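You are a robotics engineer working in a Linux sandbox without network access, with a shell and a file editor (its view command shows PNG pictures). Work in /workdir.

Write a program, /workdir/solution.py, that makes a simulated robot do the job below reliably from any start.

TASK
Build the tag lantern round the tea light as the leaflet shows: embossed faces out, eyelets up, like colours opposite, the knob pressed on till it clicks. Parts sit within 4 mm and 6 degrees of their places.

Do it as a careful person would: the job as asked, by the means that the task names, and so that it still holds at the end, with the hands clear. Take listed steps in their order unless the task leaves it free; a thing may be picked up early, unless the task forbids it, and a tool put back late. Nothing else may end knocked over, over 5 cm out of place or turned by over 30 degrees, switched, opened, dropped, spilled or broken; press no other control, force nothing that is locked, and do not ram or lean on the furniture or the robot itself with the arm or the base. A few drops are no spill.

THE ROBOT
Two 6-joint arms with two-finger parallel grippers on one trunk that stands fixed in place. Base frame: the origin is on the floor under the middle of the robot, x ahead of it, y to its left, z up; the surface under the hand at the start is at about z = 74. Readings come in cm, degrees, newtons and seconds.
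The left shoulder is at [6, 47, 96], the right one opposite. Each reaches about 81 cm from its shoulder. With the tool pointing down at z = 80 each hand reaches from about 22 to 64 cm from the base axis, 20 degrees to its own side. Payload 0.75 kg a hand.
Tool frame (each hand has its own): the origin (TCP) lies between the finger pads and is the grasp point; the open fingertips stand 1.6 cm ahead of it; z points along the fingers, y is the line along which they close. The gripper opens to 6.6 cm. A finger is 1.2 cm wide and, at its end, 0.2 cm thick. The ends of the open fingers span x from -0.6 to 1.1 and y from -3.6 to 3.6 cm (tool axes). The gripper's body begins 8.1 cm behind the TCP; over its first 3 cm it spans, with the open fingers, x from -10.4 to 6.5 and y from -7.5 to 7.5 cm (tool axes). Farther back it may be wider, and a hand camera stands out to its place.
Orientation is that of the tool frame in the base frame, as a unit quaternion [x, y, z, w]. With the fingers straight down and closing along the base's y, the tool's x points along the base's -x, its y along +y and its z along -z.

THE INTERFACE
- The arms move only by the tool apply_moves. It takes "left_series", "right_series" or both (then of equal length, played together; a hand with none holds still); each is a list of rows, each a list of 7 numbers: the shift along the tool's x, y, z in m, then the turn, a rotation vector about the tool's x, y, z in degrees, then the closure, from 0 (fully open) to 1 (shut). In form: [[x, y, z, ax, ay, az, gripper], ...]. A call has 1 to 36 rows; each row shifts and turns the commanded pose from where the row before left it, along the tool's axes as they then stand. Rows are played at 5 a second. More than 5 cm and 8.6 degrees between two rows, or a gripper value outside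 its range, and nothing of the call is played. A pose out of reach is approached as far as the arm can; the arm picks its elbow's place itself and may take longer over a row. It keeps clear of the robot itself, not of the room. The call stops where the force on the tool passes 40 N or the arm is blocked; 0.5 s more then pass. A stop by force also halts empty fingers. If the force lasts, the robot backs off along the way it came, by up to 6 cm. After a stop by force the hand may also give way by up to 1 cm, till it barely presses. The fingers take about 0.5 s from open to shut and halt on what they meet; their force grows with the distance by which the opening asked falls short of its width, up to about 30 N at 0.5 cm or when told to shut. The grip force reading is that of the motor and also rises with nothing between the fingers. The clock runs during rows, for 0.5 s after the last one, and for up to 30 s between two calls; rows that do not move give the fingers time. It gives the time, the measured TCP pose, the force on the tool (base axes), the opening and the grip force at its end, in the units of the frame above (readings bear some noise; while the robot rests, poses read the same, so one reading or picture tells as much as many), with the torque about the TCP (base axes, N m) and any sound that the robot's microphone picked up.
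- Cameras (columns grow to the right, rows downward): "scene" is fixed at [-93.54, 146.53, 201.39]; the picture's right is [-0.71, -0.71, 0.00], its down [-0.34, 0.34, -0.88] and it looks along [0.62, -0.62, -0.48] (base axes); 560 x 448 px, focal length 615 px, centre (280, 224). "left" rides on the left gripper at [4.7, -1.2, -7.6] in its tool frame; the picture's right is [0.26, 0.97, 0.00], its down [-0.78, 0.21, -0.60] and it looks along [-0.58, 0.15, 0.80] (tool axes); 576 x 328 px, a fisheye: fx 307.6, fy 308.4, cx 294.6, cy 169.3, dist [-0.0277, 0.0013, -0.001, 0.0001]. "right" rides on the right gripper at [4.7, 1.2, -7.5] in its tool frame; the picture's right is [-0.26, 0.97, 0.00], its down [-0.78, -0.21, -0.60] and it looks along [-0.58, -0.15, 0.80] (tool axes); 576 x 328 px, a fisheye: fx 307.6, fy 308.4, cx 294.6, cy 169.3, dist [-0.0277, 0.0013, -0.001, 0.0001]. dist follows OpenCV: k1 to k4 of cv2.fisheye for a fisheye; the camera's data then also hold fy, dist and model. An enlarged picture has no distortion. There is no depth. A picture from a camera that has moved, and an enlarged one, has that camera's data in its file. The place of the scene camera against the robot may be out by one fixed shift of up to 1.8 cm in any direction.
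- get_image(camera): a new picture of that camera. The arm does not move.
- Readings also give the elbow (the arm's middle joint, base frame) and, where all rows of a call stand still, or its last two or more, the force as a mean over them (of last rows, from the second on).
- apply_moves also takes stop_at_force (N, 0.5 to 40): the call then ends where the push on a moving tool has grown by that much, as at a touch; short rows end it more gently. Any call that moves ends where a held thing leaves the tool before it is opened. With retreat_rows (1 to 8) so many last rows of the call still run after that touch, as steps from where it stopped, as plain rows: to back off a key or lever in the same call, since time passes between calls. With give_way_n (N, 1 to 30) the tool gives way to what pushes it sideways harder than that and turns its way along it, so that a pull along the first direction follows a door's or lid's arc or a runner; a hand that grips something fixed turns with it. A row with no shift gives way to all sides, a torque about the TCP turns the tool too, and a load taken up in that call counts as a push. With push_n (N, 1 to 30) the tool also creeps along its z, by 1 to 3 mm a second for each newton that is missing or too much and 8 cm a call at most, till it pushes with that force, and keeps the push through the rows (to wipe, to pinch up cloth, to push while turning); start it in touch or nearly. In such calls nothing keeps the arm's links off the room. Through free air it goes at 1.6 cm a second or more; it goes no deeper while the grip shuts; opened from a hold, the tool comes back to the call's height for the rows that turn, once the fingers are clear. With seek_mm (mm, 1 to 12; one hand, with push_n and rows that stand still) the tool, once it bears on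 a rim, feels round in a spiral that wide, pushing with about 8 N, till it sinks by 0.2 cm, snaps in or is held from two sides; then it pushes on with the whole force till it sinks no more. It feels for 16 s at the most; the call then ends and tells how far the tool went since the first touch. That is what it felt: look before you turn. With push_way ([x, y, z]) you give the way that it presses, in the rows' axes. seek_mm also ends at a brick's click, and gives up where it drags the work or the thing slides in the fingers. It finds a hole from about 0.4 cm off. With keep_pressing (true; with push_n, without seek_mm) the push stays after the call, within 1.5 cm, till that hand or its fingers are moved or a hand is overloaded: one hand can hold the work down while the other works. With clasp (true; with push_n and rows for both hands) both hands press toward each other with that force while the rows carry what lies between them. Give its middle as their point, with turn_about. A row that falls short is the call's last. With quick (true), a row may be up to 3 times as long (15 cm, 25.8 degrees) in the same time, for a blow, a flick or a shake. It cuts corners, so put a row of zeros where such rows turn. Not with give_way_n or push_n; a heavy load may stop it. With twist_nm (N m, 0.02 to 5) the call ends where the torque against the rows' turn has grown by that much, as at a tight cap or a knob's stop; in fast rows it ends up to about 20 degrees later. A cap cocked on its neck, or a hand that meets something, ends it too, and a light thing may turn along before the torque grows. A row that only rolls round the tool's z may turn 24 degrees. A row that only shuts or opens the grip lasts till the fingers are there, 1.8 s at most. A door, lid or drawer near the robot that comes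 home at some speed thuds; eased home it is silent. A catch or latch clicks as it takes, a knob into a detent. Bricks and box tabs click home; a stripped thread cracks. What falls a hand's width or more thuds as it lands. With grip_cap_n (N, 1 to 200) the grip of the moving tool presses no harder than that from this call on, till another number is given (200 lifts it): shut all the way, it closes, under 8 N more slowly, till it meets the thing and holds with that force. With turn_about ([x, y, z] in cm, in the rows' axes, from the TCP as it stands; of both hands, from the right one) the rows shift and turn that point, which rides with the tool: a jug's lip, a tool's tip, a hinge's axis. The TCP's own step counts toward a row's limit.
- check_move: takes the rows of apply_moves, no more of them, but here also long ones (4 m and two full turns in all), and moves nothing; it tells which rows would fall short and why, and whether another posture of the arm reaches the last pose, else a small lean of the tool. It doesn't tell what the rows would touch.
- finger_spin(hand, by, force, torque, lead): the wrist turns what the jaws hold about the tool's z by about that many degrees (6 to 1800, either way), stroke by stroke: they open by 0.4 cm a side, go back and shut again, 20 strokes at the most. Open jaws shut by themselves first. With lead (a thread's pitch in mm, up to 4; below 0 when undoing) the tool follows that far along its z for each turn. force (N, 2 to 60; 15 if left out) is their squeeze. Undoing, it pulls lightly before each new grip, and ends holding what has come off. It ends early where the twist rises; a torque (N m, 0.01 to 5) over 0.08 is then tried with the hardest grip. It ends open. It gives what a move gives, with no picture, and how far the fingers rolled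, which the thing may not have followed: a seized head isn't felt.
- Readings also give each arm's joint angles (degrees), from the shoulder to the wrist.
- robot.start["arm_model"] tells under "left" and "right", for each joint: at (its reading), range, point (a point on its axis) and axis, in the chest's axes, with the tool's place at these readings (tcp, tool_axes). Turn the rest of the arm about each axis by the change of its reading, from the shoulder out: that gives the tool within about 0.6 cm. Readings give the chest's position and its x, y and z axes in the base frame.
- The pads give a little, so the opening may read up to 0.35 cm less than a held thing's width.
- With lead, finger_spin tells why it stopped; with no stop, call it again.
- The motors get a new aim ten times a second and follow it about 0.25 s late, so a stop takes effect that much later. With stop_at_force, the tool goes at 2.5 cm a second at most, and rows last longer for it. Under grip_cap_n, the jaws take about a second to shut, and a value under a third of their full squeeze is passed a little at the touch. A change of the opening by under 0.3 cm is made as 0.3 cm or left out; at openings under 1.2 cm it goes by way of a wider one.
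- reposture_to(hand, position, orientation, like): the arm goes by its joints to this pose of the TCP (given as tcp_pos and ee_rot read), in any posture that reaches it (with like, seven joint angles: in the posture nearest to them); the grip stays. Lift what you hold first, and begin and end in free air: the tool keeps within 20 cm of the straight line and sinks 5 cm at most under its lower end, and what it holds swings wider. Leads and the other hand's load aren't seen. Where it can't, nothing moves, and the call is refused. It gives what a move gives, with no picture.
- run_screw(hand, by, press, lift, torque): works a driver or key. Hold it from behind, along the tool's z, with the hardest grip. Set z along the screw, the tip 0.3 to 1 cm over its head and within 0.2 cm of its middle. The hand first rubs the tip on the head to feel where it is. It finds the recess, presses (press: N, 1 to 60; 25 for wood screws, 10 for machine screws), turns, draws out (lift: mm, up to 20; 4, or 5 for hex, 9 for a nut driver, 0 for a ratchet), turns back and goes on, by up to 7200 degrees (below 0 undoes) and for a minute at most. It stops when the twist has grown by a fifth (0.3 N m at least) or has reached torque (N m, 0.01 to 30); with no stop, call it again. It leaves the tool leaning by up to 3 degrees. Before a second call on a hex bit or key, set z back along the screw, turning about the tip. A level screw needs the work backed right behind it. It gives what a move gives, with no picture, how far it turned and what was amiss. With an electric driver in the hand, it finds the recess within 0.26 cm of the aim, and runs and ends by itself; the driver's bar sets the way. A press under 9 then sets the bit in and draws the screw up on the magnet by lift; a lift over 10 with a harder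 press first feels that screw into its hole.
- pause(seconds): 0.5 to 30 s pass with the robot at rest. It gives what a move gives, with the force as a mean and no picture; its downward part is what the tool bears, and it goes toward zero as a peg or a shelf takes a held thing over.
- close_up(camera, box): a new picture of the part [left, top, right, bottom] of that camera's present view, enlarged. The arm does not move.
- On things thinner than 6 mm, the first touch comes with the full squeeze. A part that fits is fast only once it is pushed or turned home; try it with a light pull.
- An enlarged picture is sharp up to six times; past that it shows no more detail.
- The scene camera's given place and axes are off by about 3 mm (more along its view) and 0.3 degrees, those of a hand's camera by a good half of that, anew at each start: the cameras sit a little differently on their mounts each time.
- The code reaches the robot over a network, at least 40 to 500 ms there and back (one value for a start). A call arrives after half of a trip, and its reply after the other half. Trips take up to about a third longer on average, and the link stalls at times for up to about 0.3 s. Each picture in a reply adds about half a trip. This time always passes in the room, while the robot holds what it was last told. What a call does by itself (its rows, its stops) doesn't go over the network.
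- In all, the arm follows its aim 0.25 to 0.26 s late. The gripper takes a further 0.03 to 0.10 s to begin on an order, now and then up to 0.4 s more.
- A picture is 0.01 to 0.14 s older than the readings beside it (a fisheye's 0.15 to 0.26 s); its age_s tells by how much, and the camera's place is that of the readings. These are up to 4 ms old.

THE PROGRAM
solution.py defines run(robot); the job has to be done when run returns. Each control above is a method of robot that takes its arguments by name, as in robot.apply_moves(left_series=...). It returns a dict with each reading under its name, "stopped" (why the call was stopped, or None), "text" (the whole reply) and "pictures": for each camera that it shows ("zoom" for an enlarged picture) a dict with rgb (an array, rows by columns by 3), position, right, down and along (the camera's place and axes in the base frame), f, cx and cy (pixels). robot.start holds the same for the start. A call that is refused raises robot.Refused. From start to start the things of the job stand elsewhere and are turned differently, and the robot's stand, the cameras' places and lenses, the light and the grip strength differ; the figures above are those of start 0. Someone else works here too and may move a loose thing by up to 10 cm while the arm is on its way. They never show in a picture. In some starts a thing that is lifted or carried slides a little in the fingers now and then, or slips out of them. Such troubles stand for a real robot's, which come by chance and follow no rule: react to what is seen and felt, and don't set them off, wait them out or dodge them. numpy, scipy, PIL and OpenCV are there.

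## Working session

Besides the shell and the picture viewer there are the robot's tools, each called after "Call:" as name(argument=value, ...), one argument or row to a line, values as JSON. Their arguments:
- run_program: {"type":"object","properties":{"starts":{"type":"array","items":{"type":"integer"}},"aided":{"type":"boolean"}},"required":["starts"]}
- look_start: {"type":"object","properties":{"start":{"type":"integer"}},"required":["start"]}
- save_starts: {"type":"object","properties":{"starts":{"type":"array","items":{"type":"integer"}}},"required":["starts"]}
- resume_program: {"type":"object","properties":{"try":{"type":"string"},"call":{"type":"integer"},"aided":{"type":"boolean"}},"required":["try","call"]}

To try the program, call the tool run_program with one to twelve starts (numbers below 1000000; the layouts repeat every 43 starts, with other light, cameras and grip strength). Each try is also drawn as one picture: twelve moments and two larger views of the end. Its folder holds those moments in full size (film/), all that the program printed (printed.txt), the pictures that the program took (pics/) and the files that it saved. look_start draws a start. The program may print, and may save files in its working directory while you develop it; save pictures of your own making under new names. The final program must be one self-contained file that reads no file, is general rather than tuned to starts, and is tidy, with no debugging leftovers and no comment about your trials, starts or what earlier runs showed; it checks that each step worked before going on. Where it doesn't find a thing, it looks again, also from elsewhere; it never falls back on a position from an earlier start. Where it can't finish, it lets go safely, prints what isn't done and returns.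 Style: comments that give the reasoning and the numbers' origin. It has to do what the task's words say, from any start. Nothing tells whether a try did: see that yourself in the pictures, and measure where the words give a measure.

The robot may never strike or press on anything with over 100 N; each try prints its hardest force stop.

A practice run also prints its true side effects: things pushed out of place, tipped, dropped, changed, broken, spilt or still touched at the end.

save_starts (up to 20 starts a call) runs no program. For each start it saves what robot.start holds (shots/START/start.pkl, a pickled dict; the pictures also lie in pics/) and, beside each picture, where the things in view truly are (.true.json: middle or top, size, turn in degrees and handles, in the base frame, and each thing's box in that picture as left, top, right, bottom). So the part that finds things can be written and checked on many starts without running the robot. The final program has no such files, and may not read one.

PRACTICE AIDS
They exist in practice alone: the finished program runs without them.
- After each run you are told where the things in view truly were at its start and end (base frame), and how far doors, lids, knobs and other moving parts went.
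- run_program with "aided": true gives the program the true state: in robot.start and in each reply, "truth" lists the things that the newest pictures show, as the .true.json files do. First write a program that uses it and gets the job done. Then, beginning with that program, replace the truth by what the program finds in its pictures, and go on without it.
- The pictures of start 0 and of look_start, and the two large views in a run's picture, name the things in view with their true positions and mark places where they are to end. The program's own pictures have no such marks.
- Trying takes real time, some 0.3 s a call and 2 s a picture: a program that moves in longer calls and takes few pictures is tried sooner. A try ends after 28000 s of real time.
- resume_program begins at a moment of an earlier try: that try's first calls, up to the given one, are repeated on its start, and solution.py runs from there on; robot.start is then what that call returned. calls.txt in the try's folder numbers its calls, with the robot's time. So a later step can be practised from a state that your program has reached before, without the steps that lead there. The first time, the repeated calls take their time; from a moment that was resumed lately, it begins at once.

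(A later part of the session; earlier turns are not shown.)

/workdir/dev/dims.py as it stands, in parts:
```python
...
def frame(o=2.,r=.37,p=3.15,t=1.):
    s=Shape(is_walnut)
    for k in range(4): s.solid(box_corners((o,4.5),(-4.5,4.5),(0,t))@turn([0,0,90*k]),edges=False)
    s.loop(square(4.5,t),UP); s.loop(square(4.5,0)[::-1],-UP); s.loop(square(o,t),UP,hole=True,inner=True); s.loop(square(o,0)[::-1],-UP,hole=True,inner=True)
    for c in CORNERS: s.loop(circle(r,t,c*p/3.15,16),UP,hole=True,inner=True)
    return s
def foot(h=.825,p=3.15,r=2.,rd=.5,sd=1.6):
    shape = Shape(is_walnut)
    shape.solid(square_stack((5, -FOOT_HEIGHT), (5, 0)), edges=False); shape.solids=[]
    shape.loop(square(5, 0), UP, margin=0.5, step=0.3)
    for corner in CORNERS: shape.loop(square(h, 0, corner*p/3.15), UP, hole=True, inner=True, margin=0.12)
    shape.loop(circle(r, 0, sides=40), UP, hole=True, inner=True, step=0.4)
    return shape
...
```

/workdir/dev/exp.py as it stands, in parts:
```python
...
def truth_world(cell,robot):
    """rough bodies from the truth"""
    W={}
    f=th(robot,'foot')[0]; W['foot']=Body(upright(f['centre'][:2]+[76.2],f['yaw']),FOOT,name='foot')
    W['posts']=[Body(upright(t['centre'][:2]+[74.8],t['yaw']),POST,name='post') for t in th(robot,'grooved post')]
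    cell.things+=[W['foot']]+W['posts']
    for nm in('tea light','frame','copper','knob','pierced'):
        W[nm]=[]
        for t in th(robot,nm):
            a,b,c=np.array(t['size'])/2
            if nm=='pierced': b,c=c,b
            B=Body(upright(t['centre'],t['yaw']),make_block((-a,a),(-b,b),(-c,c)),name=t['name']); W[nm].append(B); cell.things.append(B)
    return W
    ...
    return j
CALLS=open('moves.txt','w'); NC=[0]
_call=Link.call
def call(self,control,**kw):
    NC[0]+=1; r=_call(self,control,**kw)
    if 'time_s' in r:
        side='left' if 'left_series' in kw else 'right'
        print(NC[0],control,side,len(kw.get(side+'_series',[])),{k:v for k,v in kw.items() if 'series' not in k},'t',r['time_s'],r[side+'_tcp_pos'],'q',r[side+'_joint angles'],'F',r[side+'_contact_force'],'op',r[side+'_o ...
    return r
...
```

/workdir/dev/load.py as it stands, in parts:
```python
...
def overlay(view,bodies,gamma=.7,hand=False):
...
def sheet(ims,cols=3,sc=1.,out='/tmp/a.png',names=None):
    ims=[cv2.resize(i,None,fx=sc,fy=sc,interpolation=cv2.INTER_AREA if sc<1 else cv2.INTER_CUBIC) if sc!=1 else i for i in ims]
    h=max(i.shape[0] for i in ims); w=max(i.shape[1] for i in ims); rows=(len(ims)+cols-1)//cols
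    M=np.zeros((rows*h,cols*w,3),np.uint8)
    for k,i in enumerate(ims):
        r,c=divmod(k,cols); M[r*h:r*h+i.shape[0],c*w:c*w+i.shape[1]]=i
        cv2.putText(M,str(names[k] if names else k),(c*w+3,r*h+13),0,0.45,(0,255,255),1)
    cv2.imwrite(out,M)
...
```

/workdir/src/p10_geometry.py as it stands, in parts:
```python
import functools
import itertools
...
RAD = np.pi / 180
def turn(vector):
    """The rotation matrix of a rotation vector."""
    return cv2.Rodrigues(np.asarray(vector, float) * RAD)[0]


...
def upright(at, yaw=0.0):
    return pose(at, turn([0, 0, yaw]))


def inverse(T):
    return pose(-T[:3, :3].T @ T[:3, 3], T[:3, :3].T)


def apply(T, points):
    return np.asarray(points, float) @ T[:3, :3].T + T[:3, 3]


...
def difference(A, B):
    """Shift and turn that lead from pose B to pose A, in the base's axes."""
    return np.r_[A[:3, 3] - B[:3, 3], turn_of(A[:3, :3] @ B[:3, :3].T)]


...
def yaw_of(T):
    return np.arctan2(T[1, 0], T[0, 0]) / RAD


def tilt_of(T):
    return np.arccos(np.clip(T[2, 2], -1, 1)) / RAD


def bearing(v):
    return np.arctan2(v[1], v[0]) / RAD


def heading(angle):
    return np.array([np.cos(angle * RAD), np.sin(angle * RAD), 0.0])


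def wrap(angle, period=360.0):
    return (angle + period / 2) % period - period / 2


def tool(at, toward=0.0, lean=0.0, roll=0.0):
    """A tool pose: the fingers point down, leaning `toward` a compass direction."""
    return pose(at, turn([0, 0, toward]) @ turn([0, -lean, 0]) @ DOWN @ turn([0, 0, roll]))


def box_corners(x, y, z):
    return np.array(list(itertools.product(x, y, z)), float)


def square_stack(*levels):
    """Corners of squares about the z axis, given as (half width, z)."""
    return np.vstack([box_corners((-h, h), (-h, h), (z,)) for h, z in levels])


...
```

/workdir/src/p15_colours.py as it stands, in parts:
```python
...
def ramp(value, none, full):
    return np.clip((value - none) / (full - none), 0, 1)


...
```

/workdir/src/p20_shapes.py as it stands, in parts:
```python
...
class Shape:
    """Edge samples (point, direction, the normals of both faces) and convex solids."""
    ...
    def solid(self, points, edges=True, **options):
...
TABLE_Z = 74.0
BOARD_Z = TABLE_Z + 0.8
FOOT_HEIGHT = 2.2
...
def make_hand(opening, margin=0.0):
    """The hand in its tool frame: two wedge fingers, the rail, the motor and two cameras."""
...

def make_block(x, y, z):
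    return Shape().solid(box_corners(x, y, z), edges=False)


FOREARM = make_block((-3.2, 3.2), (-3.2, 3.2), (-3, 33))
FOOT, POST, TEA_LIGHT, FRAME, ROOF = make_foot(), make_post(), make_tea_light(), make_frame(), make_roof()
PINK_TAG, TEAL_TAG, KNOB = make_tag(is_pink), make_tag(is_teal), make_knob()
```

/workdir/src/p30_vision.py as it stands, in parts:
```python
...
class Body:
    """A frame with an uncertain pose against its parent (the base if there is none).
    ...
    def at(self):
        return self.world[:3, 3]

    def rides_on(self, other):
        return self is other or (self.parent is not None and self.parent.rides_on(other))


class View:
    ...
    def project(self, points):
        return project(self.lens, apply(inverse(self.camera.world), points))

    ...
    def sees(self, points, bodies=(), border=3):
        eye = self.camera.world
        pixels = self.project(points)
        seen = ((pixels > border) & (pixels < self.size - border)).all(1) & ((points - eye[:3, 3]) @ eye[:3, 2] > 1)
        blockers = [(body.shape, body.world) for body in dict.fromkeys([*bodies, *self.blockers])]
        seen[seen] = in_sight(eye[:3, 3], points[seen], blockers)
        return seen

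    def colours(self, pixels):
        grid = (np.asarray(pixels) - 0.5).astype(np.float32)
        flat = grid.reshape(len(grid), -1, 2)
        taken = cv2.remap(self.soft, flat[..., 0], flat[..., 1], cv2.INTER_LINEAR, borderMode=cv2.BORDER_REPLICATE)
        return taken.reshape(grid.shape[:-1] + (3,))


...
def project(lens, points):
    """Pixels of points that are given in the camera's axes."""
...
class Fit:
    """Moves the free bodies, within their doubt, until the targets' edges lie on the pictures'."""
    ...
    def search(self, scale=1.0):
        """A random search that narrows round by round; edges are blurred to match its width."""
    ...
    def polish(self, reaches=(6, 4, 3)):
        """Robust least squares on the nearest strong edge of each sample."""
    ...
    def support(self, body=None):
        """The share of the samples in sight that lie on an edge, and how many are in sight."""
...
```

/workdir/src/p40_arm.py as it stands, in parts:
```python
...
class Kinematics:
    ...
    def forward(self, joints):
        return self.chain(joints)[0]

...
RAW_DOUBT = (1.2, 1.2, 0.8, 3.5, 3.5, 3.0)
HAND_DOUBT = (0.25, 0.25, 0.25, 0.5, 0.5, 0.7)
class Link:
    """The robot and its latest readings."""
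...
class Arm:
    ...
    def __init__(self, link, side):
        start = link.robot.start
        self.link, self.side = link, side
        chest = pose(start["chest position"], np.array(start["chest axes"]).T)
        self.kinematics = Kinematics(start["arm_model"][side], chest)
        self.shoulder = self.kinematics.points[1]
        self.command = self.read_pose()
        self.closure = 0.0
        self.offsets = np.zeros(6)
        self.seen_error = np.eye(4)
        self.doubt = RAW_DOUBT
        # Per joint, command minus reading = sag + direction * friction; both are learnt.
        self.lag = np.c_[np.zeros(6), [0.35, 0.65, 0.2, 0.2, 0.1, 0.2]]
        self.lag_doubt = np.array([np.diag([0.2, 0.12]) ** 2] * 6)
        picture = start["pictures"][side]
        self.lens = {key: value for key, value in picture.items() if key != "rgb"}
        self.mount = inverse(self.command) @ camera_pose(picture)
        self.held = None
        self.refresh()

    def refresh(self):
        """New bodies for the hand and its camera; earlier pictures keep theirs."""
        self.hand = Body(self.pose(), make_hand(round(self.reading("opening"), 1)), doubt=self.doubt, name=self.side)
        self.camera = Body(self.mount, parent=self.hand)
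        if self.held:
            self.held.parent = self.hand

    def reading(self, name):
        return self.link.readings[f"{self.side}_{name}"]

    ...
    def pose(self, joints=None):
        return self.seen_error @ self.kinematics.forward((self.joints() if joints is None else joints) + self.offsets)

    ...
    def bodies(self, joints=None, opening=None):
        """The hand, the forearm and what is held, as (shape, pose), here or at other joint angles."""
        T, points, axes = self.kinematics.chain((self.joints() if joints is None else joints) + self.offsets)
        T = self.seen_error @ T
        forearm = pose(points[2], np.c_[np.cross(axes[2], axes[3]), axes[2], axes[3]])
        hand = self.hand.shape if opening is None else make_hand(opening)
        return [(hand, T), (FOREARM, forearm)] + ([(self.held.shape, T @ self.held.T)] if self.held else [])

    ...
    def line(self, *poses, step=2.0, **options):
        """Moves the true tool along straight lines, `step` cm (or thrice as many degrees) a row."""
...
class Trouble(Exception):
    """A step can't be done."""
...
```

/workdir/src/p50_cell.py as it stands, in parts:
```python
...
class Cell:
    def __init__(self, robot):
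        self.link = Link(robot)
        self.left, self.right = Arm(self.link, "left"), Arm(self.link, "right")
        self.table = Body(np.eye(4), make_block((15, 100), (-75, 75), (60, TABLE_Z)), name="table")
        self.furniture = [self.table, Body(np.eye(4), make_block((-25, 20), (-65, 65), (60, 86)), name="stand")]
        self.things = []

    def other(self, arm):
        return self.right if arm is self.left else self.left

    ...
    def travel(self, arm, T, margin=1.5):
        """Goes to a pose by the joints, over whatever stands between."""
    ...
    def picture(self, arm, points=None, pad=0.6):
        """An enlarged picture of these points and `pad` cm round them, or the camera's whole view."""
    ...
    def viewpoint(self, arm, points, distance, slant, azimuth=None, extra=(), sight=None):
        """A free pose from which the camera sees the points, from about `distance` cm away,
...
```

View /tmp/a.png

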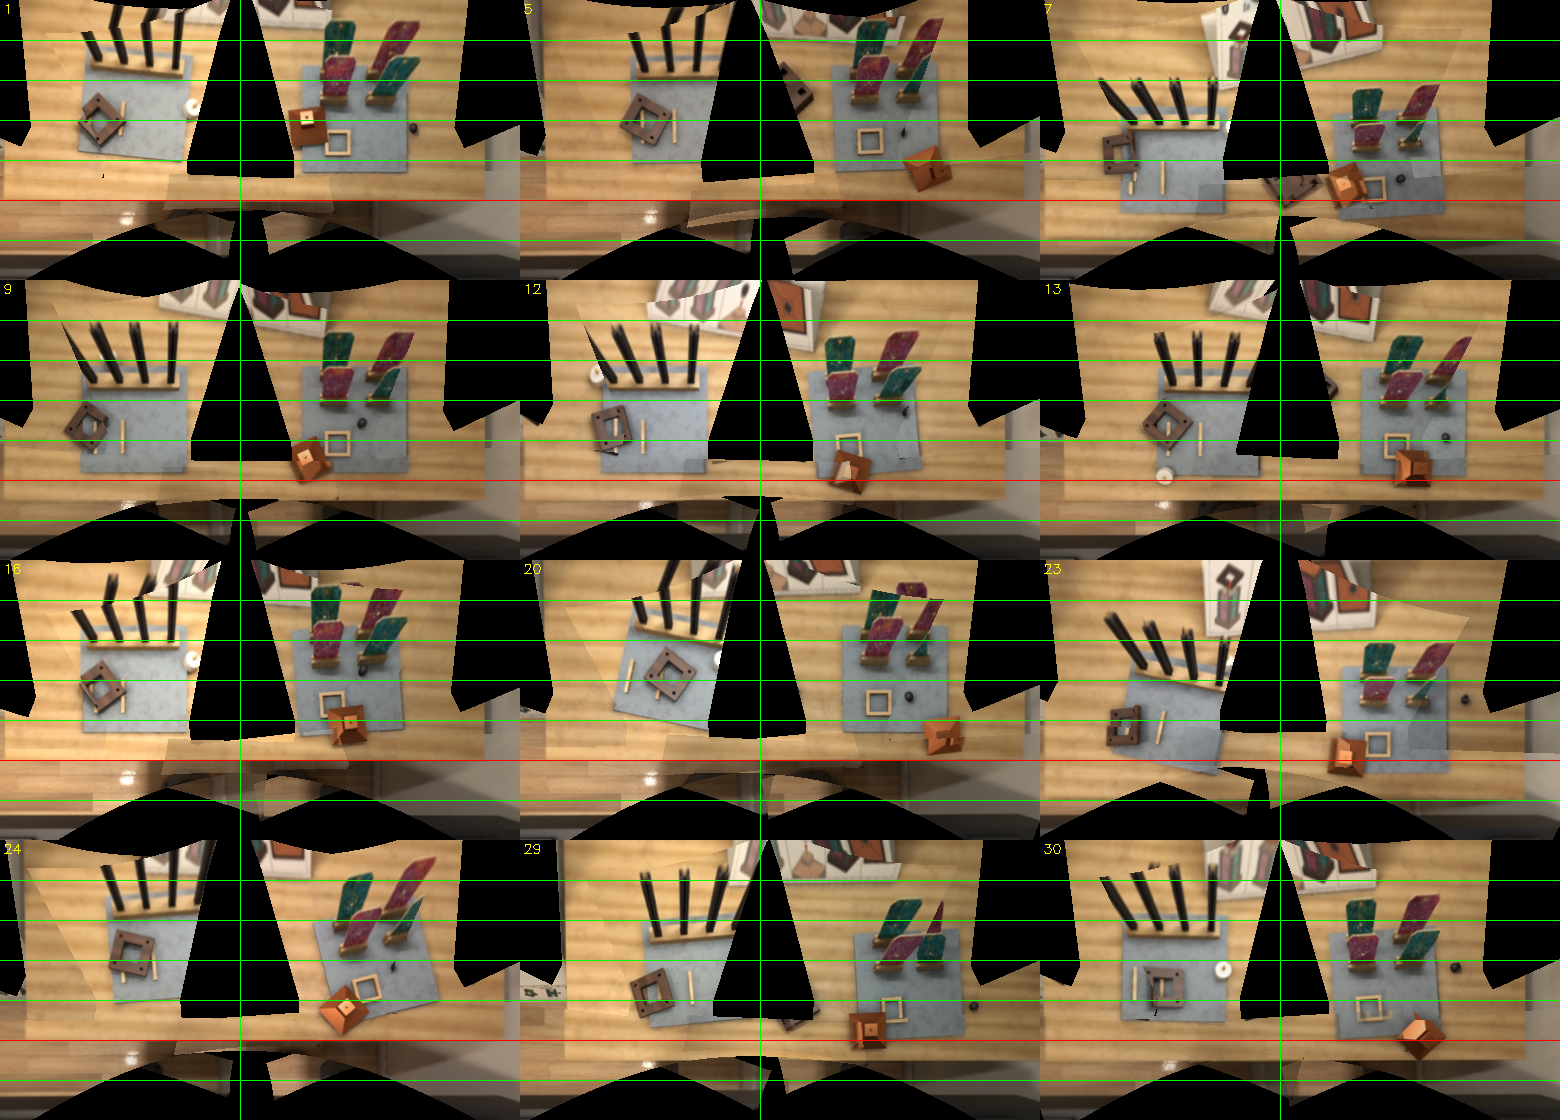

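```bash
cd /workdir && python - <<'E'
import re
def sub(f,a,b,n=1):
    s=open(f).read(); assert s.count(a)>=1,(f,a); open(f,'w').write(s.replace(a,b) if n==0 else s.replace(a,b,n))
# colours for patches
open('src/p15_colours.py','a').write('''

# The tests above only tell an edge's inside from its outside. These must pick a part out of the whole table.

def is_dark_wood(rgb):
    red = rgb[..., 0] + 2
    return ramp(red, 160, 135) * ramp(red, 30, 45) * ramp(np.abs(rgb[..., 1] / red - 0.77), 0.19, 0.12)


def is_red_copper(rgb):
    red = rgb[..., 0] + 2
    return ramp(rgb[..., 1] / red, 0.64, 0.56) * ramp((rgb[..., 1] - rgb[..., 2]) / red, 0.06, 0.12)


def is_cream(rgb):
    red = rgb[..., 0] + 2
    blue = rgb[..., 2] / red
    return np.maximum(ramp(blue, 0.68, 0.76) * ramp(blue, 0.96, 0.9) * ramp(red, 120, 160), ramp(rgb[..., 2], 210, 235))


def is_jet(rgb):
    return ramp(rgb.max(-1), 80, 52)
''')
sub('src/p20_shapes.py','''def make_block(x, y, z):
    return Shape().solid(box_corners(x, y, z), edges=False)
''','''def make_blocks(*boxes):
    """An obstacle made of boxes, each given by its ranges in x, y and z."""
    shape = Shape()
    for box in boxes:
        shape.solid(box_corners(*box), edges=False)
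    return shape


# The boards' origins are the middles of their top faces, x pointing away from the robot.
SLAB = (-13, 13), (-13, 13), (TABLE_Z - BOARD_Z, 0)
POST_PLACES = [(8.5, y) for y in (-9, -3, 3, 9)]
TAG_PLACES = [(x, y) for x in (4, 10) for y in (-5.5, 5.5)]
POST_BOARD = make_blocks(SLAB, ((6.7, 10.3), (-10.9, 10.9), (0, 1.4)),
                         *[((-8.5, -0.5), (y - 0.5, y + 0.5), (0, 0.8)) for y in (2.3, 9.9)])
TAG_BOARD = make_blocks(SLAB, ((-9.5, -3.4), (1.4, 7.5), (0, 1.0)),
                        *[((x - 1, x + 1), (y - 3.2, y + 3.2), (0, 2.2)) for x, y in TAG_PLACES])
''')
sub('src/p20_shapes.py','FOREARM = make_block((-3.2, 3.2), (-3.2, 3.2), (-3, 33))','FOREARM = make_blocks(((-3.2, 3.2), (-3.2, 3.2), (-3, 33)))')
sub('src/p20_shapes.py','''(0, 2.2)) for x, y in TAG_PLACES])


FOREARM''','''(0, 2.2)) for x, y in TAG_PLACES])
FOREARM''')
sub('src/p50_cell.py','make_block((15, 100), (-75, 75), (60, TABLE_Z))','make_blocks(((15, 100), (-75, 75), (60, TABLE_Z)))')
sub('src/p50_cell.py','make_block((-25, 20), (-65, 65), (60, 86))','make_blocks(((-25, 20), (-65, 65), (60, 86)))')
# pads
sub('src/p40_arm.py','''        self.held = None
        self.refresh()
''','''        # What is held rides on the pads; it can slide on them and pivot about the closing line.
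        self.pads = Body(np.eye(4), doubt=(0.2, 0.12, 0.2, 0.8, 2.0, 1.0))
        self.held = None
        self.refresh()
''')
sub('src/p40_arm.py','''        if self.held:
            self.held.parent = self.hand
''','''        self.pads.parent = self.hand

    def hold(self, part, grip):
        """The fingers have shut on a part; `grip` is the tool's pose in the part's frame."""
        self.pads.T = np.eye(4)
        part.T, part.parent, self.held = inverse(grip), self.pads, part

    def carrying(self, T):
        """The tool's pose that brings the held part to pose T."""
        return T @ inverse(self.pads.T @ self.held.T)
''')
sub('src/p40_arm.py','[(self.held.shape, T @ self.held.T)]','[(self.held.shape, T @ self.pads.T @ self.held.T)]')
sub('src/p30_vision.py','''    def rides_on(self, other):''','''    def attach(self, parent):
        """Changes the parent and leaves the body where it is."""
        self.T, self.parent = self.world if parent is None else inverse(parent.world) @ self.world, parent

    def rides_on(self, other):''')
E
cat > src/p55_survey.py <<'E'


# ======================================================================================
# The survey: the arms' offsets, and where the parts lie.
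# ======================================================================================

GRID_STEP = 0.5
GRID = np.stack(np.meshgrid(np.arange(24, 72, GRID_STEP), np.arange(-62, 54, GRID_STEP), indexing="ij"), -1)


def patches(views, test, width, heights, known=()):
    """A map of the table: how much each place looks like a patch of that colour and width."""
    total, count = np.zeros((2, GRID[..., 0].size))
    for view, z in itertools.product(views, heights):
        points = np.c_[GRID.reshape(-1, 2), np.full(len(total), z)]
        seen = view.sees(points, known)
        if seen.any():
            total[seen] += test(view.colours(view.project(points[seen])))
            count[seen] += 1
    share = (total / (count + 0.3 * len(heights))).reshape(GRID.shape[:2])
    inner, outer = (cv2.blur(share, (2 * int(size / GRID_STEP / 2) + 1,) * 2) for size in (0.8 * width, width + 5))
    return inner - outer


def peaks(score, count, least=0.1):
    """The best places on a map, 4 cm or more apart."""
    score, found = score.copy(), []
    while len(found) < count and score.max() > least:
        found.append(GRID[np.unravel_index(score.argmax(), score.shape)])
        score[np.linalg.norm(GRID - found[-1], axis=-1) < 4] = 0
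    return found


def board_pose(score, places):
    """The pose of a board that puts all its places on high spots of a map."""
    best = -np.inf, None
    for yaw in range(-30, 31, 2):
        steps = np.round(np.array(places) @ turn([0, 0, yaw])[:2, :2].T / GRID_STEP).astype(int)
        total = sum(np.roll(np.sqrt(score.clip(0)), -step, (0, 1)) for step in steps)
        if total.max() > best[0]:
            best = total.max(), upright([*GRID[np.unravel_index(total.argmax(), total.shape)], BOARD_Z], yaw)
    return best[1]


def axis_turns(tilts, apart):
    """Turns that tilt the z axis by these angles, in directions about `apart` degrees from each other."""
    return [turn(tilt * heading(way)) for tilt in tilts
            for way in np.linspace(0, 360, max(1, round(360 * np.sin(tilt * RAD) / apart)), endpoint=False)]


# How a loose part shows from afar (colour, width, height), and how it may lie: the height of
# its origin, the turns to try, and the doubt of its tilt round each of them.
Look = collections.namedtuple("Look", "test width height origin turns tilt")
QUARTER = [turn([0, 0, yaw]) for yaw in range(0, 90, 15)]
LOOKS = {FOOT: Look(is_dark_wood, 10, 76.0, TABLE_Z + FOOT_HEIGHT, QUARTER, 3),
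         FRAME: Look(is_dark_wood, 9, 76.3, 75.4, QUARTER, 6),
         ROOF: Look(is_red_copper, 8, 76.5, 75.7, QUARTER, 7),
         TEA_LIGHT: Look(is_cream, 3.8, 76.0, 74.5, axis_turns((0, 20), 20), 7),
         KNOB: Look(is_jet, 2, 75.6, 75.5, axis_turns(range(0, 181, 30), 30), 10)}
ENOUGH_SUPPORT = 0.4


class Survey(Cell):
    def __init__(self, robot):
        super().__init__(robot)
        self.foot, self.tea_light = Body(np.eye(4), FOOT, name="foot"), Body(np.eye(4), TEA_LIGHT, name="tea light")
        self.frame, self.roof = Body(np.eye(4), FRAME, name="frame"), Body(np.eye(4), ROOF, name="roof")
        self.knob = Body(np.eye(4), KNOB, name="knob")
        self.posts, self.tags = [], []

    def survey(self):
        # Until the parts are known, the hands keep above all that may stand on the table.
        unknown = Body(np.eye(4), make_blocks(((25, 70), (-55, 45), (70, 90)), ((63, 90), (-30, 30), (70, 102))))
        self.furniture.append(unknown)
        self.calibrate()
        left, right = self.overlook(self.left), self.overlook(self.right)
        self.posts = self.find_board(self.left, left, POST_BOARD, POST_PLACES, {POST: is_jet})
        self.tags = self.find_board(self.right, right, TAG_BOARD, TAG_PLACES, {PINK_TAG: is_pink, TEAL_TAG: is_teal})
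        for arm, views, parts in ((self.left, left, (self.frame, self.tea_light)),
                                  (self.right, right, (self.roof, self.knob))):
            for part in parts:
                self.find(arm, part, views)
            self.park(arm)
        # The leaflet leans back from about 19 cm behind the tag board's middle; the table begins 20 cm before it.
        x = self.tags[0].parent.at[0]
        leaflet = np.vstack([box_corners((x + front, x + 45), (-30, 30), (z,)) for front, z in ((17, 74), (23, 101))])
        self.furniture[self.furniture.index(unknown)] = Body(np.eye(4), Shape().solid(leaflet, edges=False))
        self.table_front = x - 19

    def park(self, arm):
        side = np.sign(arm.shoulder[1])
        self.travel(arm, tool([32, 40 * side, 105], -20 * side))

    def calibrate(self):
        """Each joint truly stands some degrees off its reading. Both hands look at the foot from
        three sides; the offsets are those under which it is one foot, lying flat on the table."""
        for _ in range(3):
            sightings = []
            for arm in (self.left, self.right):
                arm.offsets, arm.doubt = np.zeros(6), RAW_DOUBT
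            for arm in (self.left, self.right):
                self.park(self.other(arm))
                for slant, swing in ((35, 0), (50, 25), (40, -25)):
                    self.sight_foot(arm, slant, swing, bool(sightings))
                    sightings.append((arm, arm.joints(), inverse(self.foot.T) @ arm.hand.world))
                    misfit = self.solve_offsets(sightings)
            # If the foot was moved meanwhile, the sightings don't agree.
            if misfit < 4:
                self.left.doubt = self.right.doubt = HAND_DOUBT
                self.things.append(self.foot)
                return
        raise Trouble("the arms' offsets could not be measured")

    def sight_foot(self, arm, slant, swing, known):
        """Lays the foot on a picture, with the hand taken to be where it is believed."""
        spots = [self.foot.at] * known + [np.array([x, y, 76.0]) for x, y in ((46, -3), (42, 8), (42, -14), (55, -3))]
        for spot in spots:
            points = spot + square_stack((6, 0))
            self.travel(arm, self.viewpoint(arm, points, 30, slant, [bearing(spot - arm.shoulder) + swing], sight=[]), 3)
            look = LOOKS[FOOT]
            score = patches([self.overview(arm)], look.test, look.width, [look.height])
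            for place in peaks(score * (np.abs(GRID[..., 1]) < 22), 2):
                if self.examine(arm, self.foot, place, 1.2)[0] > 0.55:
                    return
        raise Trouble("the foot is nowhere to be seen")

    def solve_offsets(self, sightings):
        """Fits the offsets and the foot's place; returns the largest misfit, in units of the usual one."""
        def foot_at(x):
            return upright([x[12], x[13], TABLE_Z + FOOT_HEIGHT], x[14])

        def misfits(x):
            found = []
            for arm, joints, from_foot in sightings:
                hand = arm.kinematics.forward(joints + (x[:6] if arm is self.left else x[6:12]))
                quarter = 90 * np.round((yaw_of(hand @ inverse(from_foot)) - x[14]) / 90)
                found.append(difference(hand, foot_at(x) @ upright((0, 0, 0), quarter) @ from_foot))
            return np.r_[(np.array(found) / [0.2, 0.2, 0.3, 0.3, 0.3, 0.3]).ravel(), x[:12] / 4]

        fit = least_squares(misfits, np.r_[self.left.offsets, self.right.offsets, self.foot.at[:2], yaw_of(self.foot.T)])
        self.left.offsets, self.right.offsets, self.foot.T = fit.x[:6], fit.x[6:12], foot_at(fit.x)
        return np.abs(fit.fun).max()

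    def overview(self, arm):
        """The camera's whole view; the hands count as a little larger than they are, lest they pass for parts."""
        view = self.picture(arm)
        own = Body(arm.hand.T, make_hand(round(arm.reading("opening"), 1), 0.3))
        view.blockers = [own] + [Body(T, shape) for shape, T in self.other(arm).bodies()]
        return view

    def overlook(self, arm, again=0):
        """Three views of the arm's half of the table; each time `again`, from other places."""
        side, views = np.sign(arm.shoulder[1]), []
        self.park(self.other(arm))
        for y, swing in ((13, 0), (27, 0), (41, -15)) if again % 2 == 0 else ((8, -25), (22, 20), (46, -30)):
            x = 34 + 6 * again
            self.travel(arm, tool((x, y * side, 101), swing * side, -12 + 8 * again * (abs(y) < 15)), 3)
            views.append(self.overview(arm))
        return views

    def find_board(self, arm, views, shape, places, kinds):
        """Finds a board by the four parts that stand on it, and returns those."""
        for again in range(1, 4):
            maps = {kind: patches(views, test, 2, (78, 80.5, 83)) for kind, test in kinds.items()}
            board = Body(board_pose(sum(maps.values()), places), shape, doubt=(0.7, 0.7, 0.02, 0.05, 0.05, 3), name="board")
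            parts = []
            for x, y in places:
                near = np.linalg.norm(GRID - apply(board.T, [x, y, 0])[:2], axis=-1) < 1.5
                kind = max(maps, key=lambda kind: maps[kind][near].sum())
                parts.append(Body(upright((x, y, 0), 180), kind, board, name="post" if kind is POST else "tag"))
            self.things += [board] + parts
            points = np.vstack([apply(part.world, part.shape.corners) for part in parts])
            self.park(self.other(arm))
            self.travel(arm, self.viewpoint(arm, points, 34, 45, [yaw_of(board.T)], sight=[]), 3)
            fit = Fit([self.picture(arm, points, 2)], parts, [board]).search().run()
            if min(fit.support(part)[0] for part in parts) > 0.25:
                return parts
            del self.things[-5:]
            views = self.overlook(arm, again % 3)
        raise Trouble(f"the {parts[0].name}s are nowhere to be seen")

    def examine(self, arm, part, place, depth=0.5):
        """Lays a part, turned every way it may lie, on an enlarged picture of a place."""
        look = LOOKS[part.shape]
        view = self.picture(arm, np.r_[place, look.height] + box_corners(*[(-0.6 * look.width, 0.6 * look.width)] * 2, (-1, 2)), 1.5)
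        part.parent, part.doubt = None, np.array([0.7, 0.7, depth, look.tilt, look.tilt, 6])
        tries = []
        for R in look.turns:
            part.T = pose([*place, look.origin], R)
            share, count = Fit([view], [part], [part]).search().search(0.4).polish((5, 3)).support()
            tries.append((share * ramp(count, 10, 40), part.T))
        share, part.T = max(tries, key=lambda tried: tried[0])
        return share, view

    def find(self, arm, part, views=None):
        """Finds a loose part: first its colour from afar, then its edges from two sides."""
        look = LOOKS[part.shape]
        if part in self.things:
            self.things.remove(part)
        for again in range(3):
            views = views if views and not again else self.overlook(arm, again)
            score = patches(views, look.test, look.width, [look.height], self.things)
            for place in peaks(score, 3):
                if self.inspect(arm, part, place):
                    self.things.append(part)
                    return
        raise Trouble(f"the {part.name} is nowhere to be seen")

    def inspect(self, arm, part, place):
        look = LOOKS[part.shape]
        points = np.r_[place, look.height] + square_stack((0.4 * look.width, 0))
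        radial, sight = bearing(points[0] - arm.shoulder), [(body.shape, body.world) for body in self.things]
        self.park(self.other(arm))
        self.travel(arm, self.viewpoint(arm, points, 24, 35, [radial + 30], sight=sight), 3)
        share, first = self.examine(arm, part, place)
        if share < 0.3:
            return False
        self.travel(arm, self.viewpoint(arm, points, 24, 45, [radial - 30], sight=sight), 3)
        second = self.picture(arm, apply(part.world, part.shape.corners), 1.5)
        Fit([second], [part], [arm.hand]).search(1.5).search(0.4)
        fit = Fit([first, second], [part], [part, first.camera.parent, arm.hand]).search(0.3).polish()
        return fit.support()[0] > ENOUGH_SUPPORT
E
sed -i 's/^import functools/import collections\nimport functools/' src/p10_geometry.py
cat > dev/dev.py <<'E'
"""instrumentation for the src program"""
from load import *
import load, io, traceback, os
LOG=open('log.txt','w'); CALLS=open('moves.txt','w'); NC=[0]; T0=time.time(); TRUTH={}; NSAVE=[0]; SAVE=[True]
def log(*a): print('%4d %4.0fs'%(NC[0],time.time()-T0),*a,file=LOG,flush=True)
def save(name,ims,cols=None,sc=1.):
    if not SAVE[0]: return
    NSAVE[0]+=1; sheet(ims,cols or min(len(ims),4),sc,out='v%04d_%03d_%s.jpg'%(NC[0],NSAVE[0],name.replace(' ','')))
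_call=Link.call
def call(self,control,**kw):
    NC[0]+=1; r=_call(self,control,**kw)
    for t in r.get('truth') or []:
        L=TRUTH.setdefault(t['name'],[]); L[:]=[u for u in L if ('post' in t['name'] or 'tag' in t['name']) and 'board' not in t['name'] and np.linalg.norm(np.subtract(u['centre'],t['centre']))>2]+[t]
    if 'time_s' in r:
        side='left' if 'left_series' in kw else 'right'
        print(NC[0],control,side,len(kw.get(side+'_series',[])),{k:v for k,v in kw.items() if 'series' not in k},'t',r['time_s'],r[side+'_tcp_pos'],'q',r[side+'_joint angles'],'F',r[side+'_contact_force'],'op',r[side+'_opening'],'STOP '+str(r['stopped']) if r['stopped'] else '',[l for l in r['text'].split('\n') if not l.startswith(('time_s','left_','right_','chest','truth','left joints allow','right joints allow'))],file=CALLS,flush=True)
    return r
Link.call=call
MID={'foot':-1.1,'tea light':1.8,'frame':.5,'roof':1.575,'knob':0,'post':6.7,'tag':5.4}
def err(part):
    key={'post':'grooved','tag':'pierced','roof':'copper'}.get(part.name,part.name); c=apply(part.world,[0,0,MID[part.name]])
    ts=[t for n,L in TRUTH.items() if key in n for t in L]
    s='%s at %s yaw %.0f tilt %.1f'%(part.name,c,yaw_of(part.world),tilt_of(part.world))
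    if not ts: return s
    t=min(ts,key=lambda t:np.linalg.norm(c-t['centre']))
    return s+' | err %s yaw %.0f true tilt %s'%(c-t['centre'],wrap(yaw_of(part.world)-t['yaw'],90),t['tilt'])
def after(cls,name):
    def deco(g):
        f=getattr(cls,name)
        def w(self,*a,**k):
            r=f(self,*a,**k); g(self,r,*a,**k); return r
        setattr(cls,name,w)
    return deco
LAST=[None]
@after(Fit,'polish')
def _(self,r,*a,**k): LAST[0]=self
def show(name,F=None,sc=1.):
    F=F or LAST[0]; save(name,[overlay(v,F.targets) for v in F.views],sc=sc)
@after(Survey,'examine')
def _(self,r,arm,part,place,*a): log('  examine',part.name,place,'share %.2f'%r[0]); save('ex_'+part.name,[overlay(r[1],[part])])
@after(Survey,'solve_offsets')
def _(self,r,s):
    if len(s)==6: log('offsets',self.left.offsets,self.right.offsets,'misfit %.1f'%r,err(self.foot))
@after(Survey,'inspect')
def _(self,r,arm,part,place): log('inspect',r,np.array(LAST[0].support()),err(part)); show('in_'+part.name)
@after(Survey,'find_board')
def _(self,r,*a): log('board',[round(LAST[0].support(p)[0],2) for p in r],err(r[0]),err(r[-1])); show('board')
@after(Survey,'overlook')
def _(self,r,*a): save('over',[v.rgb[::-1,::-1,::-1].astype('u1') for v in r])
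SHAPES={k:v for k,v in vars(load).items() if isinstance(v,Shape)}
class P(pickle.Pickler):
    def persistent_id(self,o):
        if isinstance(o,Link): return 'link'
        if isinstance(o,Shape):
            for k,v in SHAPES.items():
                if v is o: return k
def checkpoint(cell,name):
    with open(f'cp_{name}.pkl','wb') as f: P(f).dump((NC[0],cell))
    log('== checkpoint',name)
def restore(robot,path):
    link=Link(robot)
    class U(pickle.Unpickler):
        def persistent_load(self,k): return link if k=='link' else SHAPES[k]
    NC[0],cell=U(open(path,'rb')).load(); return cell
E
cat > solution.py <<'E'
import sys; sys.path.insert(0,'/workdir/dev')
from dev import *
def run(robot):
    try:
        c=Survey(robot); c.survey(); checkpoint(c,'survey')
    except Exception: log(traceback.format_exc())
E
cd dev && python -c "import dev" && rm -f log.txt moves.txt
```

```text
(no output)
```

Call:
run_program(
  starts=[1,7,10,23],
  aided=true,
)

```text
start 1: the program ran to its end; ended at 185 s after 65 calls; force stops 0; side effects: none; picture: runs/021_start1/film.png
truly, at the start (base frame, cm): lantern foot middle [50.5, 1.0, 75.1], turned -37.0 degrees; battery tea light middle [51.9, 12.1, 76.3], turned 124.0 degrees; grooved post middle [63.2, 34.3, 81.5], turned -96.0 degrees; grooved post middle [62.6, 28.4, 81.5], turned -96.0 degrees; grooved post middle [62.0, 22.4, 81.5], turned -96.0 degrees; grooved post middle [61.5, 16.4, 81.5], turned -96.0 degrees; pink pierced tag middle [54.0, -23.0, 80.2], turned -90.0 degrees; teal pierced tag middle [54.0, -34.0, 80.2], turned -90.0 degrees; pink pierced tag middle [60.0, -34.0, 80.2], turned -90.0 degrees; teal pierced tag middle [60.0, -23.0, 80.2], turned -90.0 degrees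; lantern top frame middle [48.7, 34.2, 76.1], turned 45.0 degrees; copper roof middle [47.6, -16.9, 77.5], turned -84.0 degrees; roof knob middle [47.5, -43.1, 75.1], turned 136.0 degrees; lantern tag board middle [50.0, -28.5, 75.5], turned -90.0 degrees
truly, at the end (base frame, cm): lantern foot middle [50.5, 1.0, 75.1], turned -37.0 degrees; battery tea light middle [51.9, 12.1, 76.3], turned 124.0 degrees; grooved post middle [63.2, 34.3, 81.5], turned -96.0 degrees; grooved post middle [62.6, 28.4, 81.5], turned -96.0 degrees; grooved post middle [62.0, 22.4, 81.5], turned -96.0 degrees; grooved post middle [61.5, 16.4, 81.5], turned -96.0 degrees; pink pierced tag middle [54.0, -23.0, 80.2], turned -90.0 degrees; teal pierced tag middle [54.0, -34.0, 80.2], turned -90.0 degrees; pink pierced tag middle [60.0, -34.0, 80.2], turned -90.0 degrees; teal pierced tag middle [60.0, -23.0, 80.2], turned -90.0 degrees; lantern top frame middle [48.7, 34.2, 76.1], turned 45.0 degrees; copper roof middle [47.6, -16.9, 77.5], turned -84.0 degrees; roof knob middle [47.5, -43.1, 75.1], turned 136.0 degrees; lantern tag board middle [50.0, -28.5, 75.5], turned -90.0 degrees; lantern post board middle [53.9, 26.2, 75.1], turned -96.0 degrees

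start 7: the program ran to its end; ended at 206 s after 70 calls; force stops 0; side effects: none; picture: runs/021_start7/film.png
truly, at the start (base frame, cm): lantern foot middle [34.9, -2.2, 75.1], turned 35.0 degrees; battery tea light middle [47.2, 12.3, 76.3], turned -179.0 degrees; grooved post middle [48.5, 35.5, 81.5], turned -90.0 degrees; grooved post middle [48.5, 29.5, 81.5], turned -90.0 degrees; grooved post middle [48.5, 23.5, 81.5], turned -90.0 degrees; grooved post middle [48.5, 17.5, 81.5], turned -90.0 degrees; pink pierced tag middle [42.7, -21.2, 80.2], turned -86.0 degrees; teal pierced tag middle [43.4, -32.2, 80.2], turned -86.0 degrees; pink pierced tag middle [49.4, -31.8, 80.2], turned -86.0 degrees; teal pierced tag middle [48.7, -20.8, 80.2], turned -86.0 degrees; lantern top frame middle [41.2, 39.7, 75.5], turned 94.0 degrees; copper roof middle [33.6, -16.3, 77.5], turned 112.0 degrees; roof knob middle [35.1, -29.3, 75.9], turned 141.0 degrees; lantern tag board middle [39.1, -27.0, 75.5], turned -86.0 degrees; lantern post board middle [40.0, 26.5, 75.1], turned -90.0 degrees; lantern leaflet middle [71.4, -2.6, 87.3], turned -76.0 degrees
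truly, at the end (base frame, cm): lantern foot middle [34.9, -2.2, 75.1], turned 35.0 degrees; battery tea light middle [47.2, 12.3, 76.3], turned -179.0 degrees; grooved post middle [48.5, 35.5, 81.5], turned -90.0 degrees; grooved post middle [48.5, 29.5, 81.5], turned -90.0 degrees; grooved post middle [48.5, 23.5, 81.5], turned -90.0 degrees; grooved post middle [48.5, 17.5, 81.5], turned -90.0 degrees; pink pierced tag middle [42.7, -21.2, 80.2], turned -86.0 degrees; teal pierced tag middle [43.4, -32.2, 80.2], turned -86.0 degrees; pink pierced tag middle [49.4, -31.8, 80.2], turned -86.0 degrees; teal pierced tag middle [48.7, -20.8, 80.2], turned -86.0 degrees; lantern top frame middle [41.2, 39.7, 75.5], turned 94.0 degrees; copper roof middle [33.6, -16.3, 77.5], turned 112.0 degrees; roof knob middle [35.1, -29.3, 75.9], turned 141.0 degrees; lantern tag board middle [39.1, -27.0, 75.5], turned -86.0 degrees; lantern post board middle [40.0, 26.5, 75.1], turned -90.0 degrees

start 10: the program ran to its end; ended at 172 s after 68 calls; force stops 0; side effects: none; picture: runs/021_start10/film.png
truly, at the start (base frame, cm): lantern foot middle [38.7, -4.3, 75.1], turned 88.0 degrees; battery tea light middle [45.5, 23.1, 76.6], turned 59.0 degrees; grooved post middle [56.0, 34.8, 81.5], turned -86.0 degrees; grooved post middle [56.4, 28.8, 81.5], turned -86.0 degrees; grooved post middle [56.8, 22.8, 81.5], turned -86.0 degrees; grooved post middle [57.2, 16.9, 81.5], turned -86.0 degrees; pink pierced tag middle [49.0, -23.0, 80.2], turned -90.0 degrees; teal pierced tag middle [49.0, -34.0, 80.2], turned -90.0 degrees; pink pierced tag middle [55.0, -34.0, 80.2], turned -90.0 degrees; teal pierced tag middle [55.0, -23.0, 80.2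], turned -90.0 degrees; lantern top frame middle [42.4, 37.7, 75.6], turned -155.0 degrees; copper roof middle [33.8, -32.2, 77.5], turned -159.0 degrees; roof knob middle [42.0, -48.1, 75.0], turned -8.0 degrees; lantern tag board middle [45.0, -28.5, 75.5], turned -90.0 degrees; lantern post board middle [48.1, 25.3, 75.1], turned -86.0 degrees; lantern leaflet middle [76.7, -5.0, 87.3], turned -92.0 degrees
truly, at the end (base frame, cm): lantern foot middle [38.7, -4.3, 75.1], turned 88.0 degrees; battery tea light middle [45.5, 23.1, 76.6], turned 59.0 degrees; grooved post middle [56.0, 34.8, 81.5], turned -86.0 degrees; grooved post middle [56.4, 28.8, 81.5], turned -86.0 degrees; grooved post middle [56.8, 22.8, 81.5], turned -86.0 degrees; grooved post middle [57.2, 16.9, 81.5], turned -86.0 degrees; pink pierced tag middle [49.0, -23.0, 80.2], turned -90.0 degrees; teal pierced tag middle [49.0, -34.0, 80.2], turned -90.0 degrees; pink pierced tag middle [55.0, -34.0, 80.2], turned -90.0 degrees; teal pierced tag middle [55.0, -23.0, 80.2], turned -90.0 degrees; lantern top frame middle [42.4, 37.7, 75.6], turned -155.0 degrees; copper roof middle [33.8, -32.2, 77.5], turned -159.0 degrees; roof knob middle [42.0, -48.1, 75.0], turned -8.0 degrees; lantern tag board middle [45.0, -28.5, 75.5], turned -90.0 degrees; lantern post board middle [48.1, 25.3, 75.1], turned -86.0 degrees

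start 23: the program ran to its end; ended at 148 s after 57 calls; force stops 0; side effects: none; picture: runs/021_start23/film.png
truly, at the start (base frame, cm): lantern foot middle [46.7, -1.9, 75.1], turned 5.0 degrees; battery tea light middle [53.5, 13.7, 76.3], turned 42.0 degrees; grooved post middle [52.0, 33.1, 81.5], turned -102.0 degrees; grooved post middle [50.7, 27.2, 81.5], turned -102.0 degrees; grooved post middle [49.5, 21.4, 81.5], turned -102.0 degrees; grooved post middle [48.2, 15.5, 81.5], turned -102.0 degrees; pink pierced tag middle [44.0, -23.0, 80.2], turned -90.0 degrees; teal pierced tag middle [44.0, -34.0, 80.2], turned -90.0 degrees; pink pierced tag middle [50.0, -34.0, 80.2], turned -90.0 degrees; teal pierced tag middle [50.0, -23.0, 80.2], turned -90.0 degrees; lantern top frame middle [38.0, 38.0, 76.0], turned 91.0 degrees; copper roof middle [30.8, -16.6, 77.4], turned -6.0 degrees; roof knob middle [44.7, -45.9, 75.1], turned 115.0 degrees; lantern tag board middle [40.0, -28.5, 75.5], turned -90.0 degrees; lantern post board middle [41.8, 26.1, 75.1], turned -102.0 degrees
truly, at the end (base frame, cm): lantern foot middle [46.7, -1.9, 75.1], turned 5.0 degrees; battery tea light middle [53.5, 13.7, 76.3], turned 42.0 degrees; grooved post middle [52.0, 33.1, 81.5], turned -102.0 degrees; grooved post middle [50.7, 27.2, 81.5], turned -102.0 degrees; grooved post middle [49.5, 21.4, 81.5], turned -102.0 degrees; grooved post middle [48.2, 15.5, 81.5], turned -102.0 degrees; pink pierced tag middle [44.0, -23.0, 80.2], turned -90.0 degrees; teal pierced tag middle [44.0, -34.0, 80.2], turned -90.0 degrees; pink pierced tag middle [50.0, -34.0, 80.2], turned -90.0 degrees; teal pierced tag middle [50.0, -23.0, 80.2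], turned -90.0 degrees; lantern top frame middle [38.0, 38.0, 76.0], turned 91.0 degrees; copper roof middle [30.8, -16.6, 77.4], turned -6.0 degrees; roof knob middle [44.7, -45.9, 75.1], turned 115.0 degrees; lantern tag board middle [40.0, -28.5, 75.5], turned -90.0 degrees; lantern post board middle [41.8, 26.1, 75.1], turned -102.0 degrees
```

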